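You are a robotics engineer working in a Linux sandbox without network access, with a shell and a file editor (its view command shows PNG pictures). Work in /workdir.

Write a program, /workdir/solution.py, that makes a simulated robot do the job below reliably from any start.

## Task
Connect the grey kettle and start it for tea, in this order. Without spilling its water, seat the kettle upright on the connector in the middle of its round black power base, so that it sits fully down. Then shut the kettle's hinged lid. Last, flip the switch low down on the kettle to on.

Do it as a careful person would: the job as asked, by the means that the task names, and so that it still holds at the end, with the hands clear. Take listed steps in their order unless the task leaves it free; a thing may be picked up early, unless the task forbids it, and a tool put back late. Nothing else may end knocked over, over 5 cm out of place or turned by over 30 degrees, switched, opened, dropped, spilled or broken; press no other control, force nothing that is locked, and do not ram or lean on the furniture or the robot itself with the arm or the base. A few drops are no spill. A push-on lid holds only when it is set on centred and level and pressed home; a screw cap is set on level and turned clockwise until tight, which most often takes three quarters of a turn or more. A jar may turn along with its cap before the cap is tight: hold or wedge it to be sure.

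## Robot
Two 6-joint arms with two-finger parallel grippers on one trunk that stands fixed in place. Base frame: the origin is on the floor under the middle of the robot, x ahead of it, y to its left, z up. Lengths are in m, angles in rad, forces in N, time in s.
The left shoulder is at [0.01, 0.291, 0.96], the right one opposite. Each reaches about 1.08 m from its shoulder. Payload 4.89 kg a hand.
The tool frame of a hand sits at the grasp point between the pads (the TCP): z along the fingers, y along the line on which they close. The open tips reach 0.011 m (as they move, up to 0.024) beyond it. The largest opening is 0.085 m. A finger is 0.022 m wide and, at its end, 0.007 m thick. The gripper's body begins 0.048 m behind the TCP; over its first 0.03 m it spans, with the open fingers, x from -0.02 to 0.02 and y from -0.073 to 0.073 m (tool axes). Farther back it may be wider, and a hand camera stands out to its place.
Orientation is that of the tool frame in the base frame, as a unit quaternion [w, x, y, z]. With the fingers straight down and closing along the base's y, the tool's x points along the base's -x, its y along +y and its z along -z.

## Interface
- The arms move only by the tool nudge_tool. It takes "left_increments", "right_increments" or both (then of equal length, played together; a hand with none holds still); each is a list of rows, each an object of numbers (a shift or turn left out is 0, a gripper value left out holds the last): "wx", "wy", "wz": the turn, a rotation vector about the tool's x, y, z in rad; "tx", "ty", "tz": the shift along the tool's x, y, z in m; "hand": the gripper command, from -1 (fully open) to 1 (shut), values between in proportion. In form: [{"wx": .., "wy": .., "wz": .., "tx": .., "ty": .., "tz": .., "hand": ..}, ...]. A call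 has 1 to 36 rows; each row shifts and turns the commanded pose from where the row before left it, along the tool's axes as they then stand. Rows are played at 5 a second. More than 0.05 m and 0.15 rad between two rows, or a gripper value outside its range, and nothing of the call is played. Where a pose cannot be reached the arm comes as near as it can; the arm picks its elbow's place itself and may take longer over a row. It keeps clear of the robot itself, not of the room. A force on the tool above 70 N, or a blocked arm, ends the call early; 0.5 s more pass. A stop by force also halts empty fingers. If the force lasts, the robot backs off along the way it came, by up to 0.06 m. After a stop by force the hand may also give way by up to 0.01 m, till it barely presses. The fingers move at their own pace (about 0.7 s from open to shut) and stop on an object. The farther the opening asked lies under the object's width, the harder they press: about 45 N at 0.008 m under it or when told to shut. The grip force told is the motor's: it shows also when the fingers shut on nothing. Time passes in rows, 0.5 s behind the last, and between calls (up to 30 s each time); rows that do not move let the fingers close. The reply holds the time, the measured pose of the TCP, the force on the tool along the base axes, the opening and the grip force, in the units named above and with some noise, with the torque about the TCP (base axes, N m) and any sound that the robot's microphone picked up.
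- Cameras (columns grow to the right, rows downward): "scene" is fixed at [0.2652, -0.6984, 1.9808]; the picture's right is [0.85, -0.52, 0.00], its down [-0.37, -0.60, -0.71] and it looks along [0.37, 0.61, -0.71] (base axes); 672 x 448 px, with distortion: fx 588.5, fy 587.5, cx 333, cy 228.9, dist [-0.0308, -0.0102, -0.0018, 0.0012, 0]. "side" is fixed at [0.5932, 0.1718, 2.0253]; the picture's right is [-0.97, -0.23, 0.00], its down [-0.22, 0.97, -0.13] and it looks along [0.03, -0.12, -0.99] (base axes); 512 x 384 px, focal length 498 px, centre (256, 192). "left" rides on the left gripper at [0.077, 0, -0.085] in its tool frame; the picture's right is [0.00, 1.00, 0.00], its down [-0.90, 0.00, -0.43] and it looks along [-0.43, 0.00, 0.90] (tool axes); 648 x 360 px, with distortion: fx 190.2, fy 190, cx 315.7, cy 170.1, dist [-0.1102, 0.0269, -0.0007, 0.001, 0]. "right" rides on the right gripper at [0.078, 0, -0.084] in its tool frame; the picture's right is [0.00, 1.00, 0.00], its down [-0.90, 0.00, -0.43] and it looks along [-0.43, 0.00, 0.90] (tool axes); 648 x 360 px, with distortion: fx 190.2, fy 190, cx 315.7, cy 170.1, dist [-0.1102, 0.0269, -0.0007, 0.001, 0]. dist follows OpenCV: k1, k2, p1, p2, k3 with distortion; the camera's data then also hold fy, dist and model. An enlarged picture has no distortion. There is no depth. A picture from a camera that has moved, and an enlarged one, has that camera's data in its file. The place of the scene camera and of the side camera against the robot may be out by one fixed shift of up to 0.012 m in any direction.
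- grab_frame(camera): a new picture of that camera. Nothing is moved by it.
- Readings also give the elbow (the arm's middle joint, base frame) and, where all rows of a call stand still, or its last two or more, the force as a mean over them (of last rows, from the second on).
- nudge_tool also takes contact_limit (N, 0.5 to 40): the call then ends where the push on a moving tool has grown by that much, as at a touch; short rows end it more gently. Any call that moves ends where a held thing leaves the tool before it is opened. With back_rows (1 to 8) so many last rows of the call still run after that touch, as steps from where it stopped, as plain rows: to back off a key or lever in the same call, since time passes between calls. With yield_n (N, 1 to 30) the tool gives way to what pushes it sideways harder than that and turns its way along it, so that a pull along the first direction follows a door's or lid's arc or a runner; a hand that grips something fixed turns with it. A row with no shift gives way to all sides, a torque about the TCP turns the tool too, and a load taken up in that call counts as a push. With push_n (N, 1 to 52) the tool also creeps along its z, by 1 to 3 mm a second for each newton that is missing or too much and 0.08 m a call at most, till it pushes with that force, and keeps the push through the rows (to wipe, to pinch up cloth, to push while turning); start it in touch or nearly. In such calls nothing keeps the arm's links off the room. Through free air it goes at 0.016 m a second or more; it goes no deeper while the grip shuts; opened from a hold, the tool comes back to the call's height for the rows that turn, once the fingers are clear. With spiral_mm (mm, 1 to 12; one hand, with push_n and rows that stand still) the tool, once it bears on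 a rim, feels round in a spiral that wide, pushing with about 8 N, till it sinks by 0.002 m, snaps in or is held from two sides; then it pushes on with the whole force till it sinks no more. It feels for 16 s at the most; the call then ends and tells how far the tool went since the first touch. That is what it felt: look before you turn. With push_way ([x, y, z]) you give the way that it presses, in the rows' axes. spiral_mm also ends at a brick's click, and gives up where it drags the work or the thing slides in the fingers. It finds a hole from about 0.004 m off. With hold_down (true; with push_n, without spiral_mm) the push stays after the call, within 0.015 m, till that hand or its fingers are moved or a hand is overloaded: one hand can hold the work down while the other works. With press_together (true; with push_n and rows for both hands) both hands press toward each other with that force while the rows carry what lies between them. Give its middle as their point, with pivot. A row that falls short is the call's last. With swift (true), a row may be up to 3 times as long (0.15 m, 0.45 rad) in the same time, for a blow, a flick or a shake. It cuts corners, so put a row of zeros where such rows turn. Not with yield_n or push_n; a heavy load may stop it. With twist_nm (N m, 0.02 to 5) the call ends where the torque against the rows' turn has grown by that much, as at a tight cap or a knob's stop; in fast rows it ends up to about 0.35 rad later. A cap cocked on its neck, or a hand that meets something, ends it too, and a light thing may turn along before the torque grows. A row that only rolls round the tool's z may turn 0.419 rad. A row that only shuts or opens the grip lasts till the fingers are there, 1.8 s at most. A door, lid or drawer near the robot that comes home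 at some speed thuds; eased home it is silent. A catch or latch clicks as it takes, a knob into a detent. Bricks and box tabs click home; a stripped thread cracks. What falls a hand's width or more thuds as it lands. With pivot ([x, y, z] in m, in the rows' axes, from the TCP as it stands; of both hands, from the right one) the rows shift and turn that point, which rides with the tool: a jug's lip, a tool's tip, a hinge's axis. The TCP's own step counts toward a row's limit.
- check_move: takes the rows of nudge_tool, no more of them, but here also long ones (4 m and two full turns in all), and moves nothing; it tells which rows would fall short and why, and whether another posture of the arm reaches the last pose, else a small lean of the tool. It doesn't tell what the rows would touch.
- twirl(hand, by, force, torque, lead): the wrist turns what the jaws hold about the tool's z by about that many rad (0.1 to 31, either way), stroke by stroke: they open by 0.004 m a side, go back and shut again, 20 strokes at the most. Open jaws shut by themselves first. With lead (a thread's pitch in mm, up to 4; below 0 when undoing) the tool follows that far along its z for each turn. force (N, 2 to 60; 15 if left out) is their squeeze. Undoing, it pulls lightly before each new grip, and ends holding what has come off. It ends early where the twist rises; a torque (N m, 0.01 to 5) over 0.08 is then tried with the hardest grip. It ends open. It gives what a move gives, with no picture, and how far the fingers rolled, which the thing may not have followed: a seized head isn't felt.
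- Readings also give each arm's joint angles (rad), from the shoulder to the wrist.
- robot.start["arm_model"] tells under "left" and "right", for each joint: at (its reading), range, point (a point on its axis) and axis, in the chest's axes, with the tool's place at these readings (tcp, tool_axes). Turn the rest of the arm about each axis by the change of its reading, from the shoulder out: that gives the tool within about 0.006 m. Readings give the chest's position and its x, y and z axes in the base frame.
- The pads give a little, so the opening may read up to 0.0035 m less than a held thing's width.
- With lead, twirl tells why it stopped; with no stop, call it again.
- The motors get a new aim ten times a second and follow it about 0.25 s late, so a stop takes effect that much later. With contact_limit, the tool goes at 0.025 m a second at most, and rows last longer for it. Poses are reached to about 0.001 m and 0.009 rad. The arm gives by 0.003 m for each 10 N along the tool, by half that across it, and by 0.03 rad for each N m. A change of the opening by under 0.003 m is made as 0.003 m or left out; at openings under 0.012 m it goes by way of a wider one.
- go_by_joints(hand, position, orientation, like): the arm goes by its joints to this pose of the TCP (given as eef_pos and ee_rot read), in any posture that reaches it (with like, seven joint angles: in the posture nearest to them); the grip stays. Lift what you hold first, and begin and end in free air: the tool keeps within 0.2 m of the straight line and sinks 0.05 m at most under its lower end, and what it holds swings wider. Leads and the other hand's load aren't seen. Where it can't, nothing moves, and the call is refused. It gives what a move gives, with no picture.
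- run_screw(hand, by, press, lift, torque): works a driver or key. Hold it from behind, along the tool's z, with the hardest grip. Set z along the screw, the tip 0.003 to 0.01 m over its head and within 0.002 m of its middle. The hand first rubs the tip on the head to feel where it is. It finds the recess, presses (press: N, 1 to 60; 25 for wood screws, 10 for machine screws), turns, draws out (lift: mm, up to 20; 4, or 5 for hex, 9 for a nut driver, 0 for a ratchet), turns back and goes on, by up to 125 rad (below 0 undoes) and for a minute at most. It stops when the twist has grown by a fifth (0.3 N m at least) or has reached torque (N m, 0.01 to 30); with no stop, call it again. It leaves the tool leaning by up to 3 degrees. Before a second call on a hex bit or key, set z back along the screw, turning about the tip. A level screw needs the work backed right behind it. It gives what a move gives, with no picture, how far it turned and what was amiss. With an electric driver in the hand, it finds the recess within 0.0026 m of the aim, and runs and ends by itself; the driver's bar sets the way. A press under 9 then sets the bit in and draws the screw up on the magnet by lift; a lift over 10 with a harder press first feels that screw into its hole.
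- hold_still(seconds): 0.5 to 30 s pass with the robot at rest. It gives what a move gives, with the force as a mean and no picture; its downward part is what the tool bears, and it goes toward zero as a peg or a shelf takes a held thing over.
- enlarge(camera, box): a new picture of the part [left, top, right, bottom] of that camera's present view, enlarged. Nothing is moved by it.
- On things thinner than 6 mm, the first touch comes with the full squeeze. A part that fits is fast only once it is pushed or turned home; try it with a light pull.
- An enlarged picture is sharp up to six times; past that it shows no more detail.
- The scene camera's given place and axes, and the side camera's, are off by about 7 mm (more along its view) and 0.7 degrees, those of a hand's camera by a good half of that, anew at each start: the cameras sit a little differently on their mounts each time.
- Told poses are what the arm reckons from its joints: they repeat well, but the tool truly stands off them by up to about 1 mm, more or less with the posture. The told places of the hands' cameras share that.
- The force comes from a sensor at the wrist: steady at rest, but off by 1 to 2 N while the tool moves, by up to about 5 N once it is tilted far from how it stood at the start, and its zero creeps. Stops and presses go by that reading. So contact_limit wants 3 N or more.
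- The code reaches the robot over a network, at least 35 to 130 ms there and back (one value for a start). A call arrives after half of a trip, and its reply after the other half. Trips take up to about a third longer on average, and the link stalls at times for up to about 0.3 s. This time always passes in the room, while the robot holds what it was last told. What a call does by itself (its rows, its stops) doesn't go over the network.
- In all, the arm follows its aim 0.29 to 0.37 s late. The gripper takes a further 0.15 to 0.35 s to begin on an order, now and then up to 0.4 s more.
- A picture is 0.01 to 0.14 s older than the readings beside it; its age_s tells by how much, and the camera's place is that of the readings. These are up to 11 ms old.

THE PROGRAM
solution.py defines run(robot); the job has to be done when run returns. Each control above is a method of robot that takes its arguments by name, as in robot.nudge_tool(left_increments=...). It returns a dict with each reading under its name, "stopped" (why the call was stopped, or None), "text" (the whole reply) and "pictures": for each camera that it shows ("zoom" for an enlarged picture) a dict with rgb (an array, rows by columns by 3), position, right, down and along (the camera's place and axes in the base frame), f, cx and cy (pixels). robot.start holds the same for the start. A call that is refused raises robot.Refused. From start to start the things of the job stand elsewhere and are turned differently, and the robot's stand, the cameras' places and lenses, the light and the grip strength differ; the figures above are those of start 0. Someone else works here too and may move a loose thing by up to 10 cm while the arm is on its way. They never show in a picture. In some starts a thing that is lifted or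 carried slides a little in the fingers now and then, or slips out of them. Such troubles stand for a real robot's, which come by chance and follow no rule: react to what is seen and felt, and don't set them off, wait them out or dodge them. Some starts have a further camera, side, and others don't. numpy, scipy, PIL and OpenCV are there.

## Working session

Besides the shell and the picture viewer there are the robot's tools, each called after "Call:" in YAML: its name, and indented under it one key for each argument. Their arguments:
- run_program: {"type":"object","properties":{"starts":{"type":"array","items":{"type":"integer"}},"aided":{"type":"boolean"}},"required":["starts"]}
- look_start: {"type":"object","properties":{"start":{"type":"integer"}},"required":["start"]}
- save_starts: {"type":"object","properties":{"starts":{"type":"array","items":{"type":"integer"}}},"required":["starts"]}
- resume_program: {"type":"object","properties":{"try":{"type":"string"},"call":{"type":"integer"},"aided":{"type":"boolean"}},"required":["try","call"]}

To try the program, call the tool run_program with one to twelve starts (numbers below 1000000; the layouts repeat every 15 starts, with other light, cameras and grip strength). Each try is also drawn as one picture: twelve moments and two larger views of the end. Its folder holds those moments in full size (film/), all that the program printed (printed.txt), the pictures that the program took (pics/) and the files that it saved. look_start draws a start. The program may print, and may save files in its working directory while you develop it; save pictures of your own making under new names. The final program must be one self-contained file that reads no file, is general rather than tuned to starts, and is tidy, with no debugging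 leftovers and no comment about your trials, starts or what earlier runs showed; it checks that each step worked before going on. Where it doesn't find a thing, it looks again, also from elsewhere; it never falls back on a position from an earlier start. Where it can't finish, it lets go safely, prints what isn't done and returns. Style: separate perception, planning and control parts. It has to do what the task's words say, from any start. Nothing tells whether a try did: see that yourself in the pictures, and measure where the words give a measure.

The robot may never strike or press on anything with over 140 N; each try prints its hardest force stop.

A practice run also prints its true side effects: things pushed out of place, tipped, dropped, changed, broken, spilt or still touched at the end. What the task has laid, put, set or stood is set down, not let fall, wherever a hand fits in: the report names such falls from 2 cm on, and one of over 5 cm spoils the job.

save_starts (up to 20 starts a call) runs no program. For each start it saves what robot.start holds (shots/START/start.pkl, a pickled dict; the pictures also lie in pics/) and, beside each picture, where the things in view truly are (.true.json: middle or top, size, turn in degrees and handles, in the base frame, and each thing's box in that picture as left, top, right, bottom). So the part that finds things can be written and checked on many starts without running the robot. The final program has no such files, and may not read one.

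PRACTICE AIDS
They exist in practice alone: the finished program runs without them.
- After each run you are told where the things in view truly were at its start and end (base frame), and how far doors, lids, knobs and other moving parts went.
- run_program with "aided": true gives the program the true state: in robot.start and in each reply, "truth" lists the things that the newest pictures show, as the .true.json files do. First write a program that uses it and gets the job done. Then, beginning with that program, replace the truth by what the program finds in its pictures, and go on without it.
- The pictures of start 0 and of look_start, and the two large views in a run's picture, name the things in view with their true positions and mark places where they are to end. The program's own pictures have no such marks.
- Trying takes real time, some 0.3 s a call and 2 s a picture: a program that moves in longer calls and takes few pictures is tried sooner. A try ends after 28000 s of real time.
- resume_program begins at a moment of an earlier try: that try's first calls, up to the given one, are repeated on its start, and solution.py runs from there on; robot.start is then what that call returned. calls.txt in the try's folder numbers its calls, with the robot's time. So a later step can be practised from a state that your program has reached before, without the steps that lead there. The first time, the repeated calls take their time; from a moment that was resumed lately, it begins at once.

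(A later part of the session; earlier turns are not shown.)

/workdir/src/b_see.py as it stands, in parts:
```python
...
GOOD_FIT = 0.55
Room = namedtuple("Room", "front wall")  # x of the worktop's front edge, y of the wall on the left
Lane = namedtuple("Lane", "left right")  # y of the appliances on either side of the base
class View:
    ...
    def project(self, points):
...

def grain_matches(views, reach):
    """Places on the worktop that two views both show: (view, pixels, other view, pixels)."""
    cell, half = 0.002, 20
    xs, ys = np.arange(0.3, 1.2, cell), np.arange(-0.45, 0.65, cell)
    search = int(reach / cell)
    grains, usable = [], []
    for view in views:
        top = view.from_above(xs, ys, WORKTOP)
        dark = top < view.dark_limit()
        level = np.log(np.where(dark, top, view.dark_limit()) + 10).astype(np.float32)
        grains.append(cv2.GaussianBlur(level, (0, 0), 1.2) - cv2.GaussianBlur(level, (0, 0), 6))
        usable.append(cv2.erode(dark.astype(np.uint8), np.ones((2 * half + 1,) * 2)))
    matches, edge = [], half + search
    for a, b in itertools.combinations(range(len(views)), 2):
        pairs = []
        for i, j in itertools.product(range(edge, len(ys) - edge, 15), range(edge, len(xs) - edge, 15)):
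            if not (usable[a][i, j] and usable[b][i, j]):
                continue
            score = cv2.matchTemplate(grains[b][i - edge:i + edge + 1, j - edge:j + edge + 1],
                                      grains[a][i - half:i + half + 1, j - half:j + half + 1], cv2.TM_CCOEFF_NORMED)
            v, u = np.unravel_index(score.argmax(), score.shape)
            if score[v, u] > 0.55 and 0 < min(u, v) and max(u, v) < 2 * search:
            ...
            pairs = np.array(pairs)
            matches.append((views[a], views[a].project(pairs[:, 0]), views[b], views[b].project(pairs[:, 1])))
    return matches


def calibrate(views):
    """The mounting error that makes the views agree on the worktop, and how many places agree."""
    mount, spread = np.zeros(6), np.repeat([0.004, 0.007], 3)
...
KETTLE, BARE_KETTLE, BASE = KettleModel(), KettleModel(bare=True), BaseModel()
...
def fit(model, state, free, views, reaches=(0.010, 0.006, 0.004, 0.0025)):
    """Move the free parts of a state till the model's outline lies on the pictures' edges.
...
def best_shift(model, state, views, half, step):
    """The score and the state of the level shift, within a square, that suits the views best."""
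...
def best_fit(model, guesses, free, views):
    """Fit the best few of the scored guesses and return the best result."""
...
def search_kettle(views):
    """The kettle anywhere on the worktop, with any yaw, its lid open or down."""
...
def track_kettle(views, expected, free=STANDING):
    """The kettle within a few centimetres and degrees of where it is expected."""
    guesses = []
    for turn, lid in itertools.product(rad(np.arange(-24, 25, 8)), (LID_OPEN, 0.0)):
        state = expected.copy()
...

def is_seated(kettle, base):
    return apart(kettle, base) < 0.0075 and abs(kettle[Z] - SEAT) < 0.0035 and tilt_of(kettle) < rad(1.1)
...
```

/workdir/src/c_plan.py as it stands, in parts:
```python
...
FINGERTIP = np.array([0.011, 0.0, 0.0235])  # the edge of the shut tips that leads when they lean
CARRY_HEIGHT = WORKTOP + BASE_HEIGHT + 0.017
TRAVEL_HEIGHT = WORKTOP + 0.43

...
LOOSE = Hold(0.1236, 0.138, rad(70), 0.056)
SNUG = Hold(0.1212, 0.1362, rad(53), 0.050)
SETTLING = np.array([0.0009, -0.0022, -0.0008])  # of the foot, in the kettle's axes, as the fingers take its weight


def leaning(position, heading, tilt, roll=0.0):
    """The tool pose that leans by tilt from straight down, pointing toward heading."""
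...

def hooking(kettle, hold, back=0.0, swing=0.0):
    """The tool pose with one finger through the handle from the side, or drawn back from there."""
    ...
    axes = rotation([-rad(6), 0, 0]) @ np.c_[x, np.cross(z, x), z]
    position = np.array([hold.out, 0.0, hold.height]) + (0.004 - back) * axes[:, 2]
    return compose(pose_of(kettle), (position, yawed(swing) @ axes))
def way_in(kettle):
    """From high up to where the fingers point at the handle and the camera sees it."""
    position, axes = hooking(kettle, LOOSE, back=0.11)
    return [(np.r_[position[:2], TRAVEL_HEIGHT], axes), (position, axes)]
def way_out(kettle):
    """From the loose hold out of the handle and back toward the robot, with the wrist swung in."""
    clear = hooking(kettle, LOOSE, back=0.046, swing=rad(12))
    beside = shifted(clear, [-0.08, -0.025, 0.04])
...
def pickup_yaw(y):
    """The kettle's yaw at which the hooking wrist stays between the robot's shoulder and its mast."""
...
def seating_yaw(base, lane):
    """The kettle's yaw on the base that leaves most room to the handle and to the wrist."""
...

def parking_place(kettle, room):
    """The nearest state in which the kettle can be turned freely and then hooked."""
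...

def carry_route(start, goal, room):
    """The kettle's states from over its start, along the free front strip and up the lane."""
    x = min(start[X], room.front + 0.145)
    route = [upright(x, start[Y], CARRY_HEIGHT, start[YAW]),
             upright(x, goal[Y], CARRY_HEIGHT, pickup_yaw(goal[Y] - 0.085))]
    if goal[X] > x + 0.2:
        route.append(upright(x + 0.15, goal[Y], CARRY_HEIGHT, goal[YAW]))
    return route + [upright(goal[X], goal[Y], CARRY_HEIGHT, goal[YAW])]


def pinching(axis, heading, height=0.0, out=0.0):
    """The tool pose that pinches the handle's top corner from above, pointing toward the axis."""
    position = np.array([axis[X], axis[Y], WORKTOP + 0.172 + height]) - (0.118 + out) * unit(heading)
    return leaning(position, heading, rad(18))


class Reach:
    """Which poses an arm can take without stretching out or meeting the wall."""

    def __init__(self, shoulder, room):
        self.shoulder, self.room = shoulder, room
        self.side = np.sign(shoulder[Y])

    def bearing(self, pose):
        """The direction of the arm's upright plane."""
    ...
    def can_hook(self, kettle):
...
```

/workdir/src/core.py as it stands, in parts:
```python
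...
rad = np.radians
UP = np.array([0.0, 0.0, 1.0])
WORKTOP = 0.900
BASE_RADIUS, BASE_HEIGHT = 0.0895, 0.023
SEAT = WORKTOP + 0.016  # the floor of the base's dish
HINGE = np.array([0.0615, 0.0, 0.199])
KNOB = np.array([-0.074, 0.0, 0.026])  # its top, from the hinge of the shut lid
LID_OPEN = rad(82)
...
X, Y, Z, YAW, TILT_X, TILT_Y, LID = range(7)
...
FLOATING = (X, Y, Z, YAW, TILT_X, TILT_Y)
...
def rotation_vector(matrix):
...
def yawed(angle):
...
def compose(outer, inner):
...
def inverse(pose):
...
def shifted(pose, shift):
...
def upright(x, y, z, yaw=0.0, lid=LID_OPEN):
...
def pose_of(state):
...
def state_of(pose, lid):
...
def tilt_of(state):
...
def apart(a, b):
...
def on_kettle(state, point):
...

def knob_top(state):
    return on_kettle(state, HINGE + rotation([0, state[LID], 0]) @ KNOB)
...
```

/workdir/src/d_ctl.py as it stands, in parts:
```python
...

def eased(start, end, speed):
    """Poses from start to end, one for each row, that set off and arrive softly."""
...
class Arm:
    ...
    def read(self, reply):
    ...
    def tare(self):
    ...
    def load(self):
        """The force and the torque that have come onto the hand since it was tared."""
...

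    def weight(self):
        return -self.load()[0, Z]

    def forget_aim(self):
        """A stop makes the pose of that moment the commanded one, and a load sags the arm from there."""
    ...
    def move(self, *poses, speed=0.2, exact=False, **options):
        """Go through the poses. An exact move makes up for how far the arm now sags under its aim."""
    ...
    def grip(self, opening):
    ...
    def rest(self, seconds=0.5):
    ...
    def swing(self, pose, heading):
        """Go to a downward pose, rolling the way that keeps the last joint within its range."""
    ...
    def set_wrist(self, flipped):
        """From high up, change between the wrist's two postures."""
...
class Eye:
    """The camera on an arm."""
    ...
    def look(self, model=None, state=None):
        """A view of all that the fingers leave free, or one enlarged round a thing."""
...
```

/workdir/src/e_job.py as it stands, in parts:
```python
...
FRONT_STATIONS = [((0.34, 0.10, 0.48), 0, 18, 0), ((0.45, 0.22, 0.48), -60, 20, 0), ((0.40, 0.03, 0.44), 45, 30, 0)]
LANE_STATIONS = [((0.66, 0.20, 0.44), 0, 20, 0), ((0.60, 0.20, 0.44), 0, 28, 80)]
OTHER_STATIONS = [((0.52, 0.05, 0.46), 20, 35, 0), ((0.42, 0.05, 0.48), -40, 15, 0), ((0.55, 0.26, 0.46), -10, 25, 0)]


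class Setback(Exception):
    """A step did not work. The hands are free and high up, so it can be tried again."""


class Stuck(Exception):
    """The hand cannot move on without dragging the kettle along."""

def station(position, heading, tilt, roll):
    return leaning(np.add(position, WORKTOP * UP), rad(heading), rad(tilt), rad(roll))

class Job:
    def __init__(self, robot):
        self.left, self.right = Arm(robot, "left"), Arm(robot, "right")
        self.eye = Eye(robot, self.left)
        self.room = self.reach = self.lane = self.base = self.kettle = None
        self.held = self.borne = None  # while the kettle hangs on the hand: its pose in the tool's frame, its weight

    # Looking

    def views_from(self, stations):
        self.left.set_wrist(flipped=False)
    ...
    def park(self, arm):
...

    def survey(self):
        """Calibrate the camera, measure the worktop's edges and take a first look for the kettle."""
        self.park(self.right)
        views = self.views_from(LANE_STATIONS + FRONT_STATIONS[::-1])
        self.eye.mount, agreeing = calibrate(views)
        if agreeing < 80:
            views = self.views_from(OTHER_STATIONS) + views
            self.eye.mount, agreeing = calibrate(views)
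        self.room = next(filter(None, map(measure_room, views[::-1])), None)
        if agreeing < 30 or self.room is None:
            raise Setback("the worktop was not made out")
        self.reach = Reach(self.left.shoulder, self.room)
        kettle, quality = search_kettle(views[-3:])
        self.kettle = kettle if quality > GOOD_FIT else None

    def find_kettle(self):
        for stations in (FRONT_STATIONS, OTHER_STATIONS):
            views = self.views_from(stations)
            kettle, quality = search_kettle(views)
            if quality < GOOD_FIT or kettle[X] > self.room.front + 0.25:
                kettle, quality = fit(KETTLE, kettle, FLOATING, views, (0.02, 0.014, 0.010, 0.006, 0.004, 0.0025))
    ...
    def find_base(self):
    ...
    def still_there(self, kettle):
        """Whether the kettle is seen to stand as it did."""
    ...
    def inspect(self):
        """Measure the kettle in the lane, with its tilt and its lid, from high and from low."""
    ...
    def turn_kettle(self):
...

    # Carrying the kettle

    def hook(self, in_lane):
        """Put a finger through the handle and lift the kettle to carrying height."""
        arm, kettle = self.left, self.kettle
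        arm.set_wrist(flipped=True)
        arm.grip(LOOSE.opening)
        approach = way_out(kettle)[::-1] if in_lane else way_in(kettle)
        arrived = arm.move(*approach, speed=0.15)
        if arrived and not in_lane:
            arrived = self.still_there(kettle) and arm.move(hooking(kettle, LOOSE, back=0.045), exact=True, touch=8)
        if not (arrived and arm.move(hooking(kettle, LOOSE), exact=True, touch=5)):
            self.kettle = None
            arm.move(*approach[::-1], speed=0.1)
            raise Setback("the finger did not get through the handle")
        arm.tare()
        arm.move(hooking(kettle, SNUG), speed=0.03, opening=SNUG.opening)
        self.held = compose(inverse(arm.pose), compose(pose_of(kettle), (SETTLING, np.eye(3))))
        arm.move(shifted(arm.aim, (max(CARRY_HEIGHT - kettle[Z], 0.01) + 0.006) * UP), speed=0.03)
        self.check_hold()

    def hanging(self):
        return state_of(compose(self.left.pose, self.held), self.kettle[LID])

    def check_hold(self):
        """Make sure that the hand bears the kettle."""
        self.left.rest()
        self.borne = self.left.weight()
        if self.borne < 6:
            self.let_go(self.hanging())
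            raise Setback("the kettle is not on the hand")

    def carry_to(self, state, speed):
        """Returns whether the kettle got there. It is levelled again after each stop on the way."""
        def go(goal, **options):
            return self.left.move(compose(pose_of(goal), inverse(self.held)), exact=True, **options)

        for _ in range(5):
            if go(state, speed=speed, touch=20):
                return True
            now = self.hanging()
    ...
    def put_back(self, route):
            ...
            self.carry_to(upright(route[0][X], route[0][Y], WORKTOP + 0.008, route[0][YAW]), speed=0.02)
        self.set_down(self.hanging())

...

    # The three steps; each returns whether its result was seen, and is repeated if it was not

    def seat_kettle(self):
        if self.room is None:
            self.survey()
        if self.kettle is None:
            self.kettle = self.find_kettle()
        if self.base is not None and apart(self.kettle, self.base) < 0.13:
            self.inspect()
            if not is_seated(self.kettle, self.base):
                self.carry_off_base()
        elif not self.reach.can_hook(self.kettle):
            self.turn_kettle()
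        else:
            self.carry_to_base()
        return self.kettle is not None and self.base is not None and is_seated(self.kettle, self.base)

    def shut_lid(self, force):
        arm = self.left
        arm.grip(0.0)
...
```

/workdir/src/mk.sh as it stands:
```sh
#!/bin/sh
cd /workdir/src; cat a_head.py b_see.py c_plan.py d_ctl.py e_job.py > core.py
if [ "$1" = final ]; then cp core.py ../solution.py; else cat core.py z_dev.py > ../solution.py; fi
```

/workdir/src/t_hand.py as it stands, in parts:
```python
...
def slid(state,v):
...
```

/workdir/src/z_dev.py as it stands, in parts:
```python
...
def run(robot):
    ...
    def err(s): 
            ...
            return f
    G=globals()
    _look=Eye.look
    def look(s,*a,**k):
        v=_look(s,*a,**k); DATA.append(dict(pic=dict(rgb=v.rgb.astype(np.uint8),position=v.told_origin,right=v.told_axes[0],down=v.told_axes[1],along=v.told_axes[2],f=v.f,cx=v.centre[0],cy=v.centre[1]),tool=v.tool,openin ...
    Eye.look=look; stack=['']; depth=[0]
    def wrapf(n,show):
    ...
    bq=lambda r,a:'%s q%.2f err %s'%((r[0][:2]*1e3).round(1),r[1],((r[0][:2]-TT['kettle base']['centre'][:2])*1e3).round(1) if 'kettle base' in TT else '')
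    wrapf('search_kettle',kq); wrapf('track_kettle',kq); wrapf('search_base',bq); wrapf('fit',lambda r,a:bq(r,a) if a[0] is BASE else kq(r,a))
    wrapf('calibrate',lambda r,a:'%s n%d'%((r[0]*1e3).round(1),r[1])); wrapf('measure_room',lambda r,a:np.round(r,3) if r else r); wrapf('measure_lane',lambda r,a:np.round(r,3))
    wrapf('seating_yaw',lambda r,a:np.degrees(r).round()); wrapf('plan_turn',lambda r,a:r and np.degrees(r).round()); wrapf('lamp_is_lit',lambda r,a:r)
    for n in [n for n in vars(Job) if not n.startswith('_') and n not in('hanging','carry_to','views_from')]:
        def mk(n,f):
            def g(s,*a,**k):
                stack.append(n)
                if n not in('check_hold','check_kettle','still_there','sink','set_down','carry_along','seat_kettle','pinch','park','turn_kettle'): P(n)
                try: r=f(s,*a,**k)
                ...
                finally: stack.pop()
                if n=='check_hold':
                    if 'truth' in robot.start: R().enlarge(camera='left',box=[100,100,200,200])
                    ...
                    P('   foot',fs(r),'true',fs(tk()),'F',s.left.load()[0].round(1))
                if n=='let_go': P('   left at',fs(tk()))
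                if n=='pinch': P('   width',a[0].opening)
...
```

View /workdir/view/show.png

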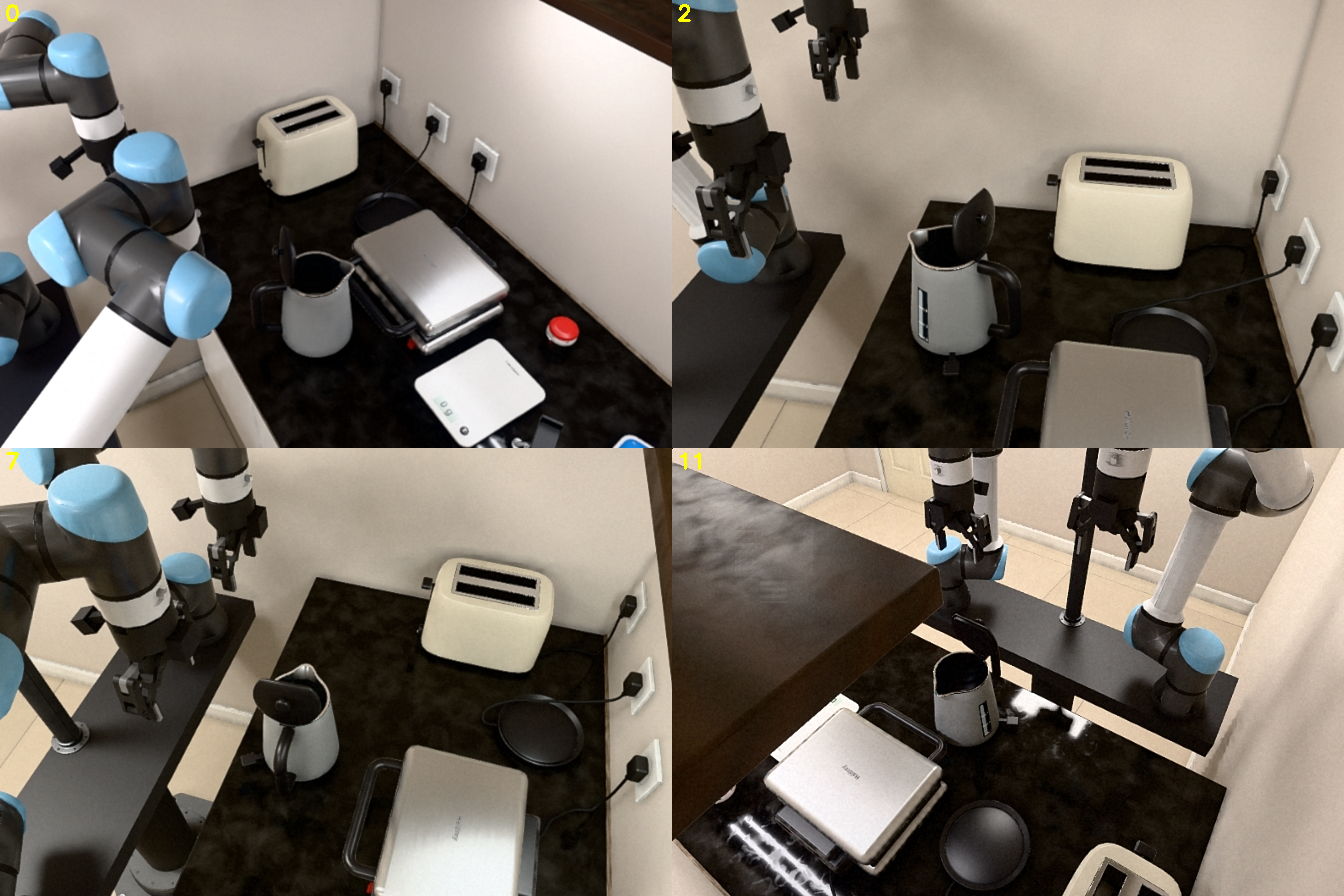

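```bash
cd /workdir/src; mkdir -p ../bak1; cp a_head.py b_see.py c_plan.py d_ctl.py e_job.py z_dev.py ../bak1/
python - <<'E'
import re
def sub(fn,old,new,cnt=1):
    s=open(fn).read(); assert s.count(old)>=1,(fn,old); 
    assert cnt!=1 or s.count(old)==1,(fn,old,s.count(old))
    open(fn,'w').write(s.replace(old,new))

# head
sub('a_head.py','''KNOB = np''','''BEND = np.array([0.108, 0.0, 0.163])  # inside the handle's top corner, where it hangs on a finger
KNOB = np''')
sub('a_head.py','''def knob_top(state):''','''def swivelled(state, angle):
    """The kettle turned about the upright line through its handle's bend."""
    bend = on_kettle(state, BEND)
    return state_of(compose((bend - yawed(angle) @ bend, yawed(angle)), pose_of(state)), state[LID])


def knob_top(state):''')

# perception
sub('b_see.py','''def grain_matches(views, reach):
    """Places on the worktop that two views both show: (view, pixels, other view, pixels)."""''','''def grain_matches(views, known, reach):
    """Places on the worktop that a view shares with another or a known one: (view, pixels, other, pixels)."""''')
sub('b_see.py','''    grains, usable = [], []
    for view in views:''','''    grains, usable, every = [], [], views + known
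    for view in every:''')
sub('b_see.py','''    for a, b in itertools.combinations(range(len(views)), 2):
        pairs = []''','''    for a, b in ((a, b) for a in range(len(views)) for b in range(a + 1, len(every))):
        pairs = []''')
sub('b_see.py','''matches.append((views[a], views[a].project(pairs[:, 0]), views[b], views[b].project(pairs[:, 1])))''','''matches.append((every[a], every[a].project(pairs[:, 0]), every[b], every[b].project(pairs[:, 1])))''')
sub('b_see.py','''def calibrate(views):
    """The mounting error that makes the views agree on the worktop, and how many places agree."""''','''def calibrate(views, known):
    """The mounting error that makes one camera's views agree on the worktop, with each other and
    with the known views of a calibrated camera. Also returns how many places agree."""''')
sub('b_see.py','grain_matches(views, reach)\n','grain_matches(views, known, reach)\n')
sub('b_see.py','''    guesses = []
    for turn, lid in itertools.product(rad(np.arange(-24, 25, 8)), (LID_OPEN, 0.0)):''','''    guesses, lids = [], (LID_OPEN, 0.0) if LID in free else (expected[LID],)
    for turn, lid in itertools.product(rad(np.arange(-24, 25, 8)), lids):''')
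sub('b_see.py','''def is_seated(kettle, base):''','''def track_hanging(view, expected):
    """The kettle on the finger, where it is expected or as it may have slid round from there."""
    near = fit(KETTLE, expected, FLOATING, [view])
    if near[1] > GOOD_FIT + 0.15:
        return near
    guesses = [best_shift(KETTLE, swivelled(expected, angle), [view], 0.025, 0.005) for angle in rad(np.arange(-48, 49, 8))]
    return max(near, best_fit(KETTLE, guesses, FLOATING, [view]), key=lambda result: result[1])


def is_seated(kettle, base):''')

# planning
sub('c_plan.py','''CARRY_HEIGHT = WORKTOP + BASE_HEIGHT + 0.017
''','''RIM = WORKTOP + BASE_HEIGHT
LOW_CARRY, HIGH_CARRY, SKIMMING = WORKTOP + 0.022, RIM + 0.017, RIM + 0.006  # heights of the kettle's foot
''')
sub('c_plan.py','''SETTLING = np.array([0.0009, -0.0022, -0.0008])  # of the foot, in the kettle's axes, as the fingers take its weight
''','''IN_HANDLE, BEFORE_HANDLE, SIGHTING = 0.012, -0.042, -0.106  # how deep the TCP is past the handle's plane
''')
sub('c_plan.py','''def hooking(kettle, hold, back=0.0, swing=0.0):''','''def hooking(kettle, hold, depth=IN_HANDLE, swing=0.0):''')
sub('c_plan.py','(0.004 - back) * axes','depth * axes')
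sub('c_plan.py','LOOSE, back=0.11)','LOOSE, SIGHTING)')
sub('c_plan.py','LOOSE, back=0.046, swing','LOOSE, BEFORE_HANDLE, swing')
s=open('c_plan.py').read()
a=s.index('def carry_route'); b=s.index('def pinching')
s=s[:a]+'''def carry_route(start, goal, room):
    """The kettle's states along the free front strip and up the lane. It rises only near the base."""
    strip = min(start[X], room.front + 0.145)
    corner_yaw = pickup_yaw(goal[Y] - 0.085)

    def state(x, y, yaw):
        return upright(x, y, np.interp(goal[X] - x, (0.21, 0.31), (HIGH_CARRY, LOW_CARRY)), yaw)

    def steps(first, last):
        return np.linspace(first, last, int(abs(last - first) / 0.13) + 2)

    across = steps(start[Y], goal[Y])
    turning = (strip, min(strip + 0.15, goal[X]))
    return ([state(strip, y, yaw) for y, yaw in zip(across, np.linspace(start[YAW], corner_yaw, len(across)))]
            + [state(x, goal[Y], np.interp(x, turning, (corner_yaw, goal[YAW]))) for x in steps(strip, goal[X])[1:]])


def sidesteps(goal, lane):
    """Where beside the base the foot may come down, to skim to the middle and push the cord off the dish."""
    to_right = goal[Y] - lane.right - max(0.079, 0.012 - 0.128 * np.sin(goal[YAW] + rad(4)))
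    return [0.0, -np.clip(to_right - 0.006, 0.0, 0.035), -np.clip(to_right - 0.003, 0.0, 0.05), 0.012]


'''+s[b:]
open('c_plan.py','w').write(s)

# control
sub('d_ctl.py','''    def weight(self):
        return -self.load()[0, Z]

''','')
sub('d_ctl.py','''def eased(''','''def eased(''')

s=open('e_job.py').read()
s=s.replace('''(0.55, 0.26, 0.46), -10, 25, 0)]
''','''(0.55, 0.26, 0.46), -10, 25, 0)]
# The right hand watches the carried kettle from the first on the front strip and from the second in the lane.
WATCH_STATIONS = [((0.56, -0.14, 0.47), 90, 20, 0), ((0.58, 0.04, 0.48), 30, 35, 0)]
''')
s=s.replace('''        self.eye = Eye(robot, self.left)
''','''        self.eye, self.watcher = Eye(robot, self.left), Eye(robot, self.right)
''')
s=s.replace('''        self.held = self.borne = None  # while the kettle hangs on the hand: its pose in the tool's frame, its weight
''','''        self.held = None  # while the kettle hangs on the left hand: its pose in the tool's frame
''')
a=s.index('    def views_from'); b=s.index('    def park')
s=s[:a]+'''    def views_from(self, stations, eye):
        self.left.set_wrist(flipped=False)
        views = []
        for place in stations:
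            go_to_station(eye.arm, place)
            views.append(eye.look())
        return views

'''+s[b:]
a=s.index('def station('); b=s.index('class Job')
s=s[:a]+'''def go_to_station(arm, station):
    position, heading, tilt, roll = station
    pose = leaning(np.add(position, WORKTOP * UP), rad(heading), rad(tilt), rad(roll))
    if np.linalg.norm(pose[0] - arm.aim[0]) + np.linalg.norm(pose[1] - arm.aim[1]) > 0.001:
        arm.swing(pose, rad(heading - roll))


'''+s[b:]
a=s.index('    def survey'); b=s.index('    def find_kettle')
s=s[:a]+'''    def survey(self):
        """Calibrate the cameras, measure the worktop's edges and take a first look for the kettle."""
        self.park(self.right)
        views = self.views_from(LANE_STATIONS + FRONT_STATIONS[::-1], self.eye)
        self.eye.mount, agreeing = calibrate(views, [])
        if agreeing < 80:
            views = self.views_from(OTHER_STATIONS, self.eye) + views
            self.eye.mount, agreeing = calibrate(views, [])
        self.room = next(filter(None, map(measure_room, views[::-1])), None)
        if agreeing < 30 or self.room is None:
            self.room = None
            raise Setback("the worktop was not made out")
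        self.reach = Reach(self.left.shoulder, self.room)
        self.park(self.left)
        self.watcher.mount, _ = calibrate(self.views_from(WATCH_STATIONS[::-1], self.watcher), views)
        self.park(self.right)
        kettle, quality = search_kettle(views[-3:])
        self.kettle = kettle if quality > GOOD_FIT else None

'''+s[b:]
s=s.replace('self.views_from(stations)','self.views_from(stations, self.eye)')
a=s.index('    # Carrying the kettle'); b=s.index('    # The three steps')
s=s[:a]+'''    # Carrying the kettle

    def hook(self, in_lane):
        """Put a finger through the handle and lift the kettle a little."""
        arm, kettle = self.left, self.kettle
        arm.set_wrist(flipped=True)
        arm.grip(LOOSE.opening)
        approach = way_out(kettle)[::-1] if in_lane else way_in(kettle)
        arrived = arm.move(*approach, speed=0.15)
        if arrived and not in_lane:
            arrived = self.still_there(kettle) and arm.move(hooking(kettle, LOOSE, BEFORE_HANDLE), exact=True, touch=8)
        if not (arrived and arm.move(hooking(kettle, LOOSE), exact=True, touch=5)):
            self.kettle = None
            arm.move(*approach[::-1], speed=0.1)
            raise Setback("the finger did not get through the handle")
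        go_to_station(self.right, WATCH_STATIONS[in_lane])
        arm.tare()
        arm.move(hooking(kettle, SNUG), speed=0.03, opening=SNUG.opening)
        self.held = inverse(hooking(upright(0, 0, 0), SNUG))
        height = HIGH_CARRY if in_lane else LOW_CARRY
        arm.move(shifted(arm.aim, (max(height - kettle[Z], 0.01) + 0.006) * UP), speed=0.03)
        self.check_hold(height)

    def hanging(self):
        return state_of(compose(self.left.pose, self.held), self.kettle[LID])

    def twist(self):
        """How far the kettle has swivelled on the finger."""
        return rotation_vector(self.left.pose[1] @ self.held[1] @ hooking(upright(0, 0, 0), SNUG)[1] @ self.left.pose[1].T)[Z]

    def weight(self):
        """What the hand bears of the kettle. The torque tells it more steadily than the force does."""
        lever = np.cross(UP, self.left.pose[0] - on_kettle(self.hanging(), BALANCE_POINT))
        return self.left.load()[1] @ lever / (lever @ lever)

    def watch(self):
        """Measure with the right hand's camera how the kettle hangs. Returns whether it is seen on the finger."""
        go_to_station(self.right, WATCH_STATIONS[int(self.hanging()[X] > self.room.front + 0.22)])
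        self.left.rest()
        expected = self.hanging()
        seen, quality = track_hanging(self.watcher.look(KETTLE, expected), expected)
        if quality < GOOD_FIT or np.linalg.norm(on_kettle(seen, BEND) - self.left.pose[0]) > 0.055:
            return False
        self.held = compose(inverse(self.left.pose), pose_of(seen))
        return True

    def steer(self, state, **options):
        return self.left.move(compose(pose_of(state), inverse(self.held)), exact=True, **options)

    def check_hold(self, height):
        """Make sure that the kettle hangs upright at that height, and put it right if it has slid."""
        for _ in range(4):
            self.watch()
            now, borne = self.hanging(), self.weight() > HANGS_FREE
            if borne and tilt_of(now) < rad(2) and abs(now[Z] - height) < 0.005:
                return
            self.steer(upright(now[X], now[Y], height if borne else max(height, now[Z] + 0.008), now[YAW]), speed=0.03)
        if self.weight() < RESTS:
            self.let_go()
            raise Setback("the kettle is not on the hand")

    def carry_to(self, state, speed=0.05):
        """Returns whether the kettle got there. The hand keeps its heading however the kettle swivels."""
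        for _ in range(4):
            arrived = self.steer(upright(*state[:3], state[YAW] + self.twist()), speed=speed, touch=20)
            self.check_hold(state[Z])
            if arrived:
                return True
        return False

    def sink(self, bearing):
        """Go down in small steps till the hand bears no more than so much."""
        for _ in range(40):
            if self.weight() < bearing:
                break
            self.left.move(shifted(self.left.aim, -0.002 * UP))

    def lower_into_dish(self, goal, sidestep):
        """Returns whether the kettle went down to the dish's floor. If not, it hangs over the base again."""
        def over(aside, height):
            return upright(goal[X], goal[Y] + aside, height, goal[YAW])

        if sidestep:
            self.carry_to(over(sidestep, HIGH_CARRY), speed=0.02)
            self.carry_to(over(sidestep, SKIMMING), speed=0.02)
        for _ in range(4):
            self.carry_to(over(0.0, SKIMMING), speed=0.02)
            if apart(self.hanging(), goal) < 0.0025 and tilt_of(self.hanging()) < rad(0.8):
                break
        self.sink(self.weight() - 5)
        self.watch()
        touched = self.hanging()
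        if apart(touched, goal) < 0.011 and -0.007 < touched[Z] - SEAT < 0.0035:
            return True
        self.steer(upright(touched[X], touched[Y], HIGH_CARRY, touched[YAW]), speed=0.02)
        self.check_hold(HIGH_CARRY)
        return False

    def let_go(self):
        """Take the finger out of the resting kettle's handle, giving way where it rubs, and go up."""
        arm, now = self.left, swivelled(self.hanging(), -self.twist())
        kettle = upright(*(on_kettle(now, BEND) - yawed(now[YAW]) @ BEND), now[YAW])
        self.held = self.kettle = None
        self.park(self.right)
        for _ in range(10):
            if not arm.move(hooking(kettle, LOOSE), speed=0.02, exact=True, opening=LOOSE.opening):
                continue
            push = arm.load()[0]
            clear, beside, above = way_out(kettle)
            if np.linalg.norm(push) > 3.5:
                kettle[:3] += 0.003 * push / np.linalg.norm(push)
            elif arm.move(clear, beside, touch=5):
                arm.unloaded = None
                arm.move(above, speed=0.15)
                return
            else:
                kettle[Z] -= 0.003
        raise Stuck("the finger does not come out of the handle")

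    def set_down(self):
        """Returns the state in which the kettle was left."""
        self.sink(RESTS)
        self.watch()
        resting = self.hanging()
        self.let_go()
        return resting

    def put_back(self, route):
        """Carry the kettle back along its route and stand it on the worktop."""
        if all(self.carry_to(state) for state in route[::-1]):
            self.carry_to(upright(route[0][X], route[0][Y], WORKTOP + 0.008, route[0][YAW]), speed=0.02)
        self.set_down()

    def carry_to_base(self):
        self.find_base()
        goal = upright(self.base[X], self.base[Y], SEAT, seating_yaw(self.base, self.lane))
        self.hook(in_lane=False)
        route = carry_route(self.kettle, goal, self.room)
        for done, state in enumerate(route):
            if not self.carry_to(state) or abs(self.twist()) > rad(18):
                self.put_back(route[:max(done, 1)])
                raise Setback("the kettle slid too far or met something on its way")
        if not any(self.lower_into_dish(goal, sidestep) for sidestep in sidesteps(goal, self.lane)):
            self.put_back(route)
            raise Setback("the kettle did not go down into the base")
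        self.kettle = self.set_down()

    def carry_off_base(self):
        start = self.kettle
        self.hook(in_lane=True)
        self.put_back(carry_route(parking_place(start, self.room), start, self.room))

'''+s[b:]
a=s.index('    def seat_kettle'); b=s.index('    def shut_lid')
s=s[:a]+'''    def seat_kettle(self):
        if self.room is None:
            self.survey()
        if self.kettle is None:
            self.kettle = self.find_kettle()
        if self.base is None or apart(self.kettle, self.base) > 0.17:
            if not self.reach.can_hook(self.kettle):
                self.turn_kettle()
                return False
            self.carry_to_base()
        self.inspect()
        if is_seated(self.kettle, self.base):
            return True
        self.carry_off_base()
        return False

'''+s[b:]
s=s.replace('self.set_down(self.hanging())','self.set_down()')
s=s.replace('''

class Setback''','''
HANGS_FREE, RESTS = 9.0, 3.5  # what the hand bears of the kettle, in N


class Setback''')
open('e_job.py','w').write(s)
sub('a_head.py','KNOB = np','BALANCE_POINT = np.array([0.012, 0.0, 0.085])\nKNOB = np')

s=open('z_dev.py').read()
a=s.index("    wrapf('search_kettle'"); 
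s=s.replace("wrapf('track_kettle',kq);","wrapf('track_kettle',kq); wrapf('track_hanging',lambda r,a:kq(r,a)+' blind'+err(a[1])[4:]+LOAD());")
s=s.replace("    G=globals()\n","    G=globals(); JOB=[]\n    def LOAD():\n        j=JOB[0]; return ' w%.1f F%s tw%.1f o%.1f'%(j.weight(),j.left.load()[0].round(1),np.degrees(j.twist()),j.left.opening*1e3)\n")
a=s.index("                if n=='check_hold':"); b=s.index("                if n=='let_go'")
s=s[:a]+s[b:]
s=s.replace("not in('hanging','carry_to','views_from')","not in('hanging','carry_to','views_from','weight','twist','steer')")
s=s.replace("                stack.append(n)\n","                stack.append(n); JOB[:]=[s]\n")
s=s.replace("if n not in('check_hold',","if n not in('watch','check_hold',")
s=s.replace("tool=v.tool,opening=s.arm.opening,","tool=v.tool,side=s.arm.side,left=JOB[0].left.pose,opening=s.arm.opening,")
open('z_dev.py','w').write(s)
E
./mk.sh; python -c "
import core,numpy as np
from core import *
for r in carry_route(upright(0.48,0.0,0.9,rad(-125)),upright(0.95,0.255,SEAT,rad(-128)),Room(0.34,0.58)): print(r.round(3))
print(sidesteps(upright(0.95,0.255,SEAT,rad(-128)),Lane(0.397,0.081)),sidesteps(upright(0.925,0.19,SEAT,rad(-145)),Lane(0.397,0.088)))"
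```

```text
[ 0.48   0.     0.922 -2.182  0.     0.     1.431]
[ 0.48   0.128  0.922 -1.998  0.     0.     1.431]
[ 0.48   0.255  0.922 -1.815  0.     0.     1.431]
[ 0.597  0.255  0.922 -2.143  0.     0.     1.431]
[ 0.715  0.255  0.936 -2.234  0.     0.     1.431]
[ 0.832  0.255  0.94  -2.234  0.     0.     1.431]
[ 0.95   0.255  0.94  -2.234  0.     0.     1.431]
[0.0, np.float64(-0.035), np.float64(-0.05), 0.012] [0.0, np.float64(-0.0034469899456208205), np.float64(-0.0064469899456208206), 0.012]
```

Call:
run_program:
  starts: [157,152,161]
  aided: true

```text
start 157: the program ran to its end; ended at 150 s after 89 calls; force stops 0; side effects: kettle is still touched; picture: runs/027_start157/film.png
truly, at the start (base frame, m): kettle middle [0.475, 0.04, 0.998], turned -86.0 degrees; kettle base middle [0.95, 0.255, 0.911], turned 96.0 degrees; kettle lid middle [0.477, 0.018, 1.156], turned to 82.0 degrees (shut 0.0, open 82.0); kettle switch middle [0.38, 0.009, 0.922], turned to 0.0 degrees (shut 0.0, open 14.0)
truly, at the end (base frame, m): kettle middle [0.458, 0.011, 1.014], turned -117.0 degrees; kettle base middle [0.95, 0.255, 0.911], turned 96.0 degrees; kettle lid middle [0.466, 0.014, 1.174], turned to 81.6 degrees (shut 0.0, open 82.0); kettle switch middle [0.354, 0.025, 0.947], turned to -0.0 degrees (shut 0.0, open 14.0); sandwich press lid middle [0.793, -0.06, 0.993], turned to -0.0 degrees (shut 0.0, open 100.0); sandwich press middle [0.816, -0.06, 0.934], turned -90.0 degrees; top drawer middle [0.576, -0.32, 0.778], slid to 0.0 (shut 0.0, open 0.475); kitchen scale tare button middle [0.654, -0.38, 0.919], slid to -0.0 (shut 0.0, open 0.002); kitchen scale middle [0.74, -0.325, 0.909], turned -90.0 degrees
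truly, parts that move: kettle lid turns from 0 (shut) to 82 (open) degrees: 82 at the start, 81.5 to 82 on the way, 81.6 at the end; kettle switch turns from 0 (shut) to 14 (open) degrees: 0 at the start, 0 to 0 on the way, -0 at the end; toaster lever slides from 0 (shut) to 76 (open) mm: -0 at the start, -0 to -0 on the way, -0 at the end; sandwich press switch turns from -7 (shut) to 7 (open) degrees: -7 at the start, -7 to -7 on the way, -7 at the end; sandwich press lid turns from 0 (shut) to 100 (open) degrees: -0 at the start, -0 to -0 on the way, -0 at the end; kitchen scale tare button slides from 0 (shut) to 2 (open) mm: -0 at the start, -0 to -0 on the way, -0 at the end; top drawer slides from 0 (shut) to 475 (open) mm: 0 at the start, 0 to 0 on the way, 0 at the end; toaster browning dial turns from 0 (shut) to 250 (open) degrees: 100 at the start, 100 to 100 on the way, 100 at the end
The hand is not clear: the finger does not come out of the handle
Not done: seat the kettle on its base; shut the lid; switch the kettle on

start 152: the program ran to its end; ended at 169 s after 89 calls; force stops 0; side effects: kettle is still touched; picture: runs/027_start152/film.png
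truly, at the start (base frame, m): kettle middle [0.579, 0.177, 0.998], turned -19.0 degrees; kettle base middle [0.925, 0.19, 0.911], turned 64.0 degrees; kettle lid middle [0.599, 0.17, 1.156], turned to 82.0 degrees (shut 0.0, open 82.0); kettle switch middle [0.569, 0.078, 0.922], turned to 0.0 degrees (shut 0.0, open 14.0)
truly, at the end (base frame, m): kettle middle [0.525, 0.104, 1.018], turned -100.0 degrees; kettle base middle [0.925, 0.19, 0.911], turned 64.0 degrees; kettle lid middle [0.535, 0.115, 1.177], turned to 81.5 degrees (shut 0.0, open 82.0); kettle switch middle [0.42, 0.084, 0.953], turned to -0.0 degrees (shut 0.0, open 14.0); sandwich press lid middle [0.843, -0.06, 0.993], turned to -0.0 degrees (shut 0.0, open 100.0); sandwich press middle [0.866, -0.06, 0.934], turned -90.0 degrees
truly, parts that move: kettle lid turns from 0 (shut) to 82 (open) degrees: 82 at the start, 81.5 to 82 on the way, 81.5 at the end; kettle switch turns from 0 (shut) to 14 (open) degrees: 0 at the start, 0 to 0 on the way, -0 at the end; toaster lever slides from 0 (shut) to 76 (open) mm: -0 at the start, -0 to -0 on the way, -0 at the end; sandwich press lid turns from 0 (shut) to 100 (open) degrees: -0 at the start, -0 to -0 on the way, -0 at the end; sandwich press switch turns from -7 (shut) to 7 (open) degrees: -7 at the start, -7 to -7 on the way, -7 at the end; toaster browning dial turns from 0 (shut) to 250 (open) degrees: 100 at the start, 100 to 100 on the way, 100 at the end
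The hand is not clear: the finger does not come out of the handle
Not done: seat the kettle on its base; shut the lid; switch the kettle on

start 161: the program ran to its end; ended at 149 s after 89 calls; force stops 0; side effects: kettle is still touched; picture: runs/027_start161/film.png
truly, at the start (base frame, m): kettle middle [0.484, 0.008, 0.998], turned 179.0 degrees; kettle base middle [0.74, 0.217, 0.911], turned -94.0 degrees; kettle lid middle [0.462, 0.007, 1.156], turned to 82.0 degrees (shut 0.0, open 82.0); kettle switch middle [0.462, 0.105, 0.922], turned to 0.0 degrees (shut 0.0, open 14.0)
truly, at the end (base frame, m): kettle middle [0.458, -0.052, 1.004], turned -131.0 degrees; kettle base middle [0.74, 0.217, 0.911], turned -94.0 degrees; kettle lid middle [0.452, -0.062, 1.163], turned to 81.8 degrees (shut 0.0, open 82.0); kettle switch middle [0.366, -0.009, 0.931], turned to 0.0 degrees (shut 0.0, open 14.0); sandwich press switch middle [0.679, -0.17, 0.928], turned to -7.0 degrees (shut -7.0, open 7.0); top drawer middle [0.576, -0.32, 0.778], slid to 0.0 (shut 0.0, open 0.475); sandwich press lid middle [0.793, -0.06, 0.993], turned to -0.0 degrees (shut 0.0, open 100.0); kitchen scale middle [0.74, -0.325, 0.909], turned -90.0 degrees; sandwich press middle [0.816, -0.06, 0.934], turned -90.0 degrees
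truly, parts that move: kettle lid turns from 0 (shut) to 82 (open) degrees: 82 at the start, 81.5 to 82 on the way, 81.8 at the end; kettle switch turns from 0 (shut) to 14 (open) degrees: 0 at the start, 0 to 0 on the way, 0 at the end; toaster lever slides from 0 (shut) to 76 (open) mm: -0 at the start, -0 to -0 on the way, -0 at the end; sandwich press switch turns from -7 (shut) to 7 (open) degrees: -7 at the start, -7 to -7 on the way, -7 at the end; sandwich press lid turns from 0 (shut) to 100 (open) degrees: -0 at the start, -0 to -0 on the way, -0 at the end; top drawer slides from 0 (shut) to 475 (open) mm: 0 at the start, 0 to 0 on the way, 0 at the end; toaster browning dial turns from 0 (shut) to 250 (open) degrees: 100 at the start, 100 to 100 on the way, 100 at the end; kitchen scale tare button slides from 0 (shut) to 2 (open) mm: -0 at the start, -0 to -0 on the way, -0 at the end
The hand is not clear: the finger does not come out of the handle
Not done: seat the kettle on its base; shut the lid; switch the kettle on
```

```bash
cd /workdir; cat runs/027_start157/log.txt | cut -c1-200; tail -12 runs/027_start152/log.txt | cut -c1-200
```

```text
  0.0 survey
 27.8    calibrate [-1.6 -2.9  7.3 -0.8  5.2  2.7] n348
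 27.8    measure_room [0.34  0.592]
 40.6    calibrate [ 2.4 -0.6 -6.2  2.1 -0.1 -1.5] n508
 45.4    search_kettle [473.4 71.1 900.0|-86.5 0.0 0.0|82.0] q0.67 err[0.4 0.3 0.1|-0.1 0.1 -0.0|0.0] #6
 45.4    plan_turn [94. 94. 60.]
 45.4 pinch_and_turn
 45.4    plan_turn [94. 94. 60.]
 53.8    track_kettle [473.3 71.8 900.0|-86.3 0.0 0.0|82.0] q0.95 err[0.4 1.0 0.1|0.0 0.1 -0.0|0.0] #7
 58.1    track_kettle [473.6 71.4 900.0|-86.3 0.0 0.0|82.0] q0.95 err[0.6 0.5 0.1|0.0 0.1 -0.0|0.0] #8
 63.6    width 0.0238
 72.5    track_kettle [482.2 72.8 900.0|-118.3 0.0 0.0|82.0] q0.95 err[1.3 0.2 -0.1|-0.3 -0.1 0.0|0.2] #9
 72.5 carry_to_base
 72.5 find_base
 81.2    search_base [945.8 254.6] q0.44 err [-4.2 -0.4]
 85.9    fit [948.4 254.9] q0.99 err [-1.6 -0.1]
 87.1    measure_lane [0.395 0.081]
 87.1    seating_yaw -124.0
 87.1 hook
101.0    track_kettle [483.3 71.4 900.0|-119.3 0.0 0.0|82.0] q0.83 err[2.4 -1.1 -0.1|-1.2 -0.1 0.0|0.2] #14
118.8    track_hanging [482.0 67.9 921.3|-117.0 -1.7 0.9|82.0] q0.85 err[0.5 0.2 1.2|0.3 0.0 -0.5|0.1] #15 blind[-1.3 0.1 -0.1|-1.0 -0.4 -0.3|0.1] w-13.0 F[  0.   -0.2 -14.9] tw0.0 o50.8
122.6    track_hanging [482.1 66.8 929.3|-116.7 -0.3 -0.2|82.0] q0.84 err[0.0 0.1 1.4|0.8 -0.0 -0.3|0.1] #16 blind[0.4 0.4 1.0|0.5 -0.0 -0.3|0.1] w-13.2 F[  0.4  -0.3 -14.4] tw1.4 o50.8
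126.4    track_hanging [481.5 67.1 937.4|-116.7 0.2 0.1|82.0] q0.87 err[-0.4 0.1 1.0|0.7 0.1 -0.2|0.1] #17 blind[-0.7 -0.2 1.2|0.8 0.0 -0.2|0.1] w-13.3 F[  0.1  -0.7 -14.9] tw1.6 o50.8
130.2    track_hanging [481.1 67.8 945.9|-116.6 0.2 0.1|82.0] q0.86 err[0.6 0.5 1.8|0.7 0.2 -0.4|0.1] #18 blind[0.8 0.7 1.4|0.6 0.3 -0.4|0.1] w-12.9 F[  0.2  -0.1 -14.2] tw1.5 o50.8
131.8 let_go
 93.8    search_base [923.8 191. ] q0.85 err [-1.2  1. ]
 98.6    fit [924.8 190.4] q0.94 err [-0.2  0.4]
 99.9    measure_lane [0.394 0.1  ]
 99.9    seating_yaw -145.0
 99.9 hook
114.7    track_kettle [538.3 171.4 900.0|-104.3 0.0 0.0|82.0] q0.86 err[3.3 -0.4 -0.0|-1.3 -0.0 0.0|0.2] #14
130.1    stop: stopped in row 7 (left hand): the held thing left the tool; the commanded pose is now the measured o F [-3.3, -1.8, -4.5]
135.3    track_hanging [534.7 166.4 927.5|-101.4 -2.4 1.0|82.0] q0.88 err[0.7 -0.3 3.1|0.0 0.0 0.2|0.3] #15 blind[1.0 3.9 1.0|-1.4 1.4 -1.0|0.3] w-12.5 F[  0.2  -1.1 -13.5] tw0.0 o51.6
139.4    track_hanging [533.8 166.5 935.3|-101.2 0.1 0.4|82.0] q0.90 err[0.7 -0.0 3.5|0.2 0.4 0.1|0.3] #16 blind[0.9 -0.1 3.1|0.1 0.2 0.1|0.3] w-13.0 F[  0.7  -1.2 -13.8] tw1.5 o51.6
143.5    track_hanging [532.4 167.0 943.5|-100.8 -0.0 -0.0|82.0] q0.88 err[1.3 -0.5 3.4|-0.2 0.3 0.1|0.2] #17 blind[3.1 -1.2 3.4|-0.7 0.2 -0.2|0.2] w-13.1 F[  0.5  -1.  -13.5] tw1.5 o51.6
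147.6    track_hanging [532.1 167.1 951.1|-100.7 0.1 0.3|82.0] q0.89 err[0.7 -0.0 3.3|0.3 0.5 0.1|0.2] #18 blind[0.7 -0.3 3.5|0.3 0.5 0.1|0.2] w-13.2 F[  0.7  -0.4 -14.1] tw2.0 o51.6
149.5 let_go
```

```bash
cd /workdir/src; sed -i 's|lever = np.cross(UP, self.left.pose\[0\] - on_kettle(self.hanging(), BALANCE_POINT))|lever = np.cross(UP, on_kettle(self.hanging(), BALANCE_POINT) - self.left.pose[0])|' e_job.py; ./mk.sh; grep -n "lever =" core.py
```

```text
1024:        lever = np.cross(UP, on_kettle(self.hanging(), BALANCE_POINT) - self.left.pose[0])
```

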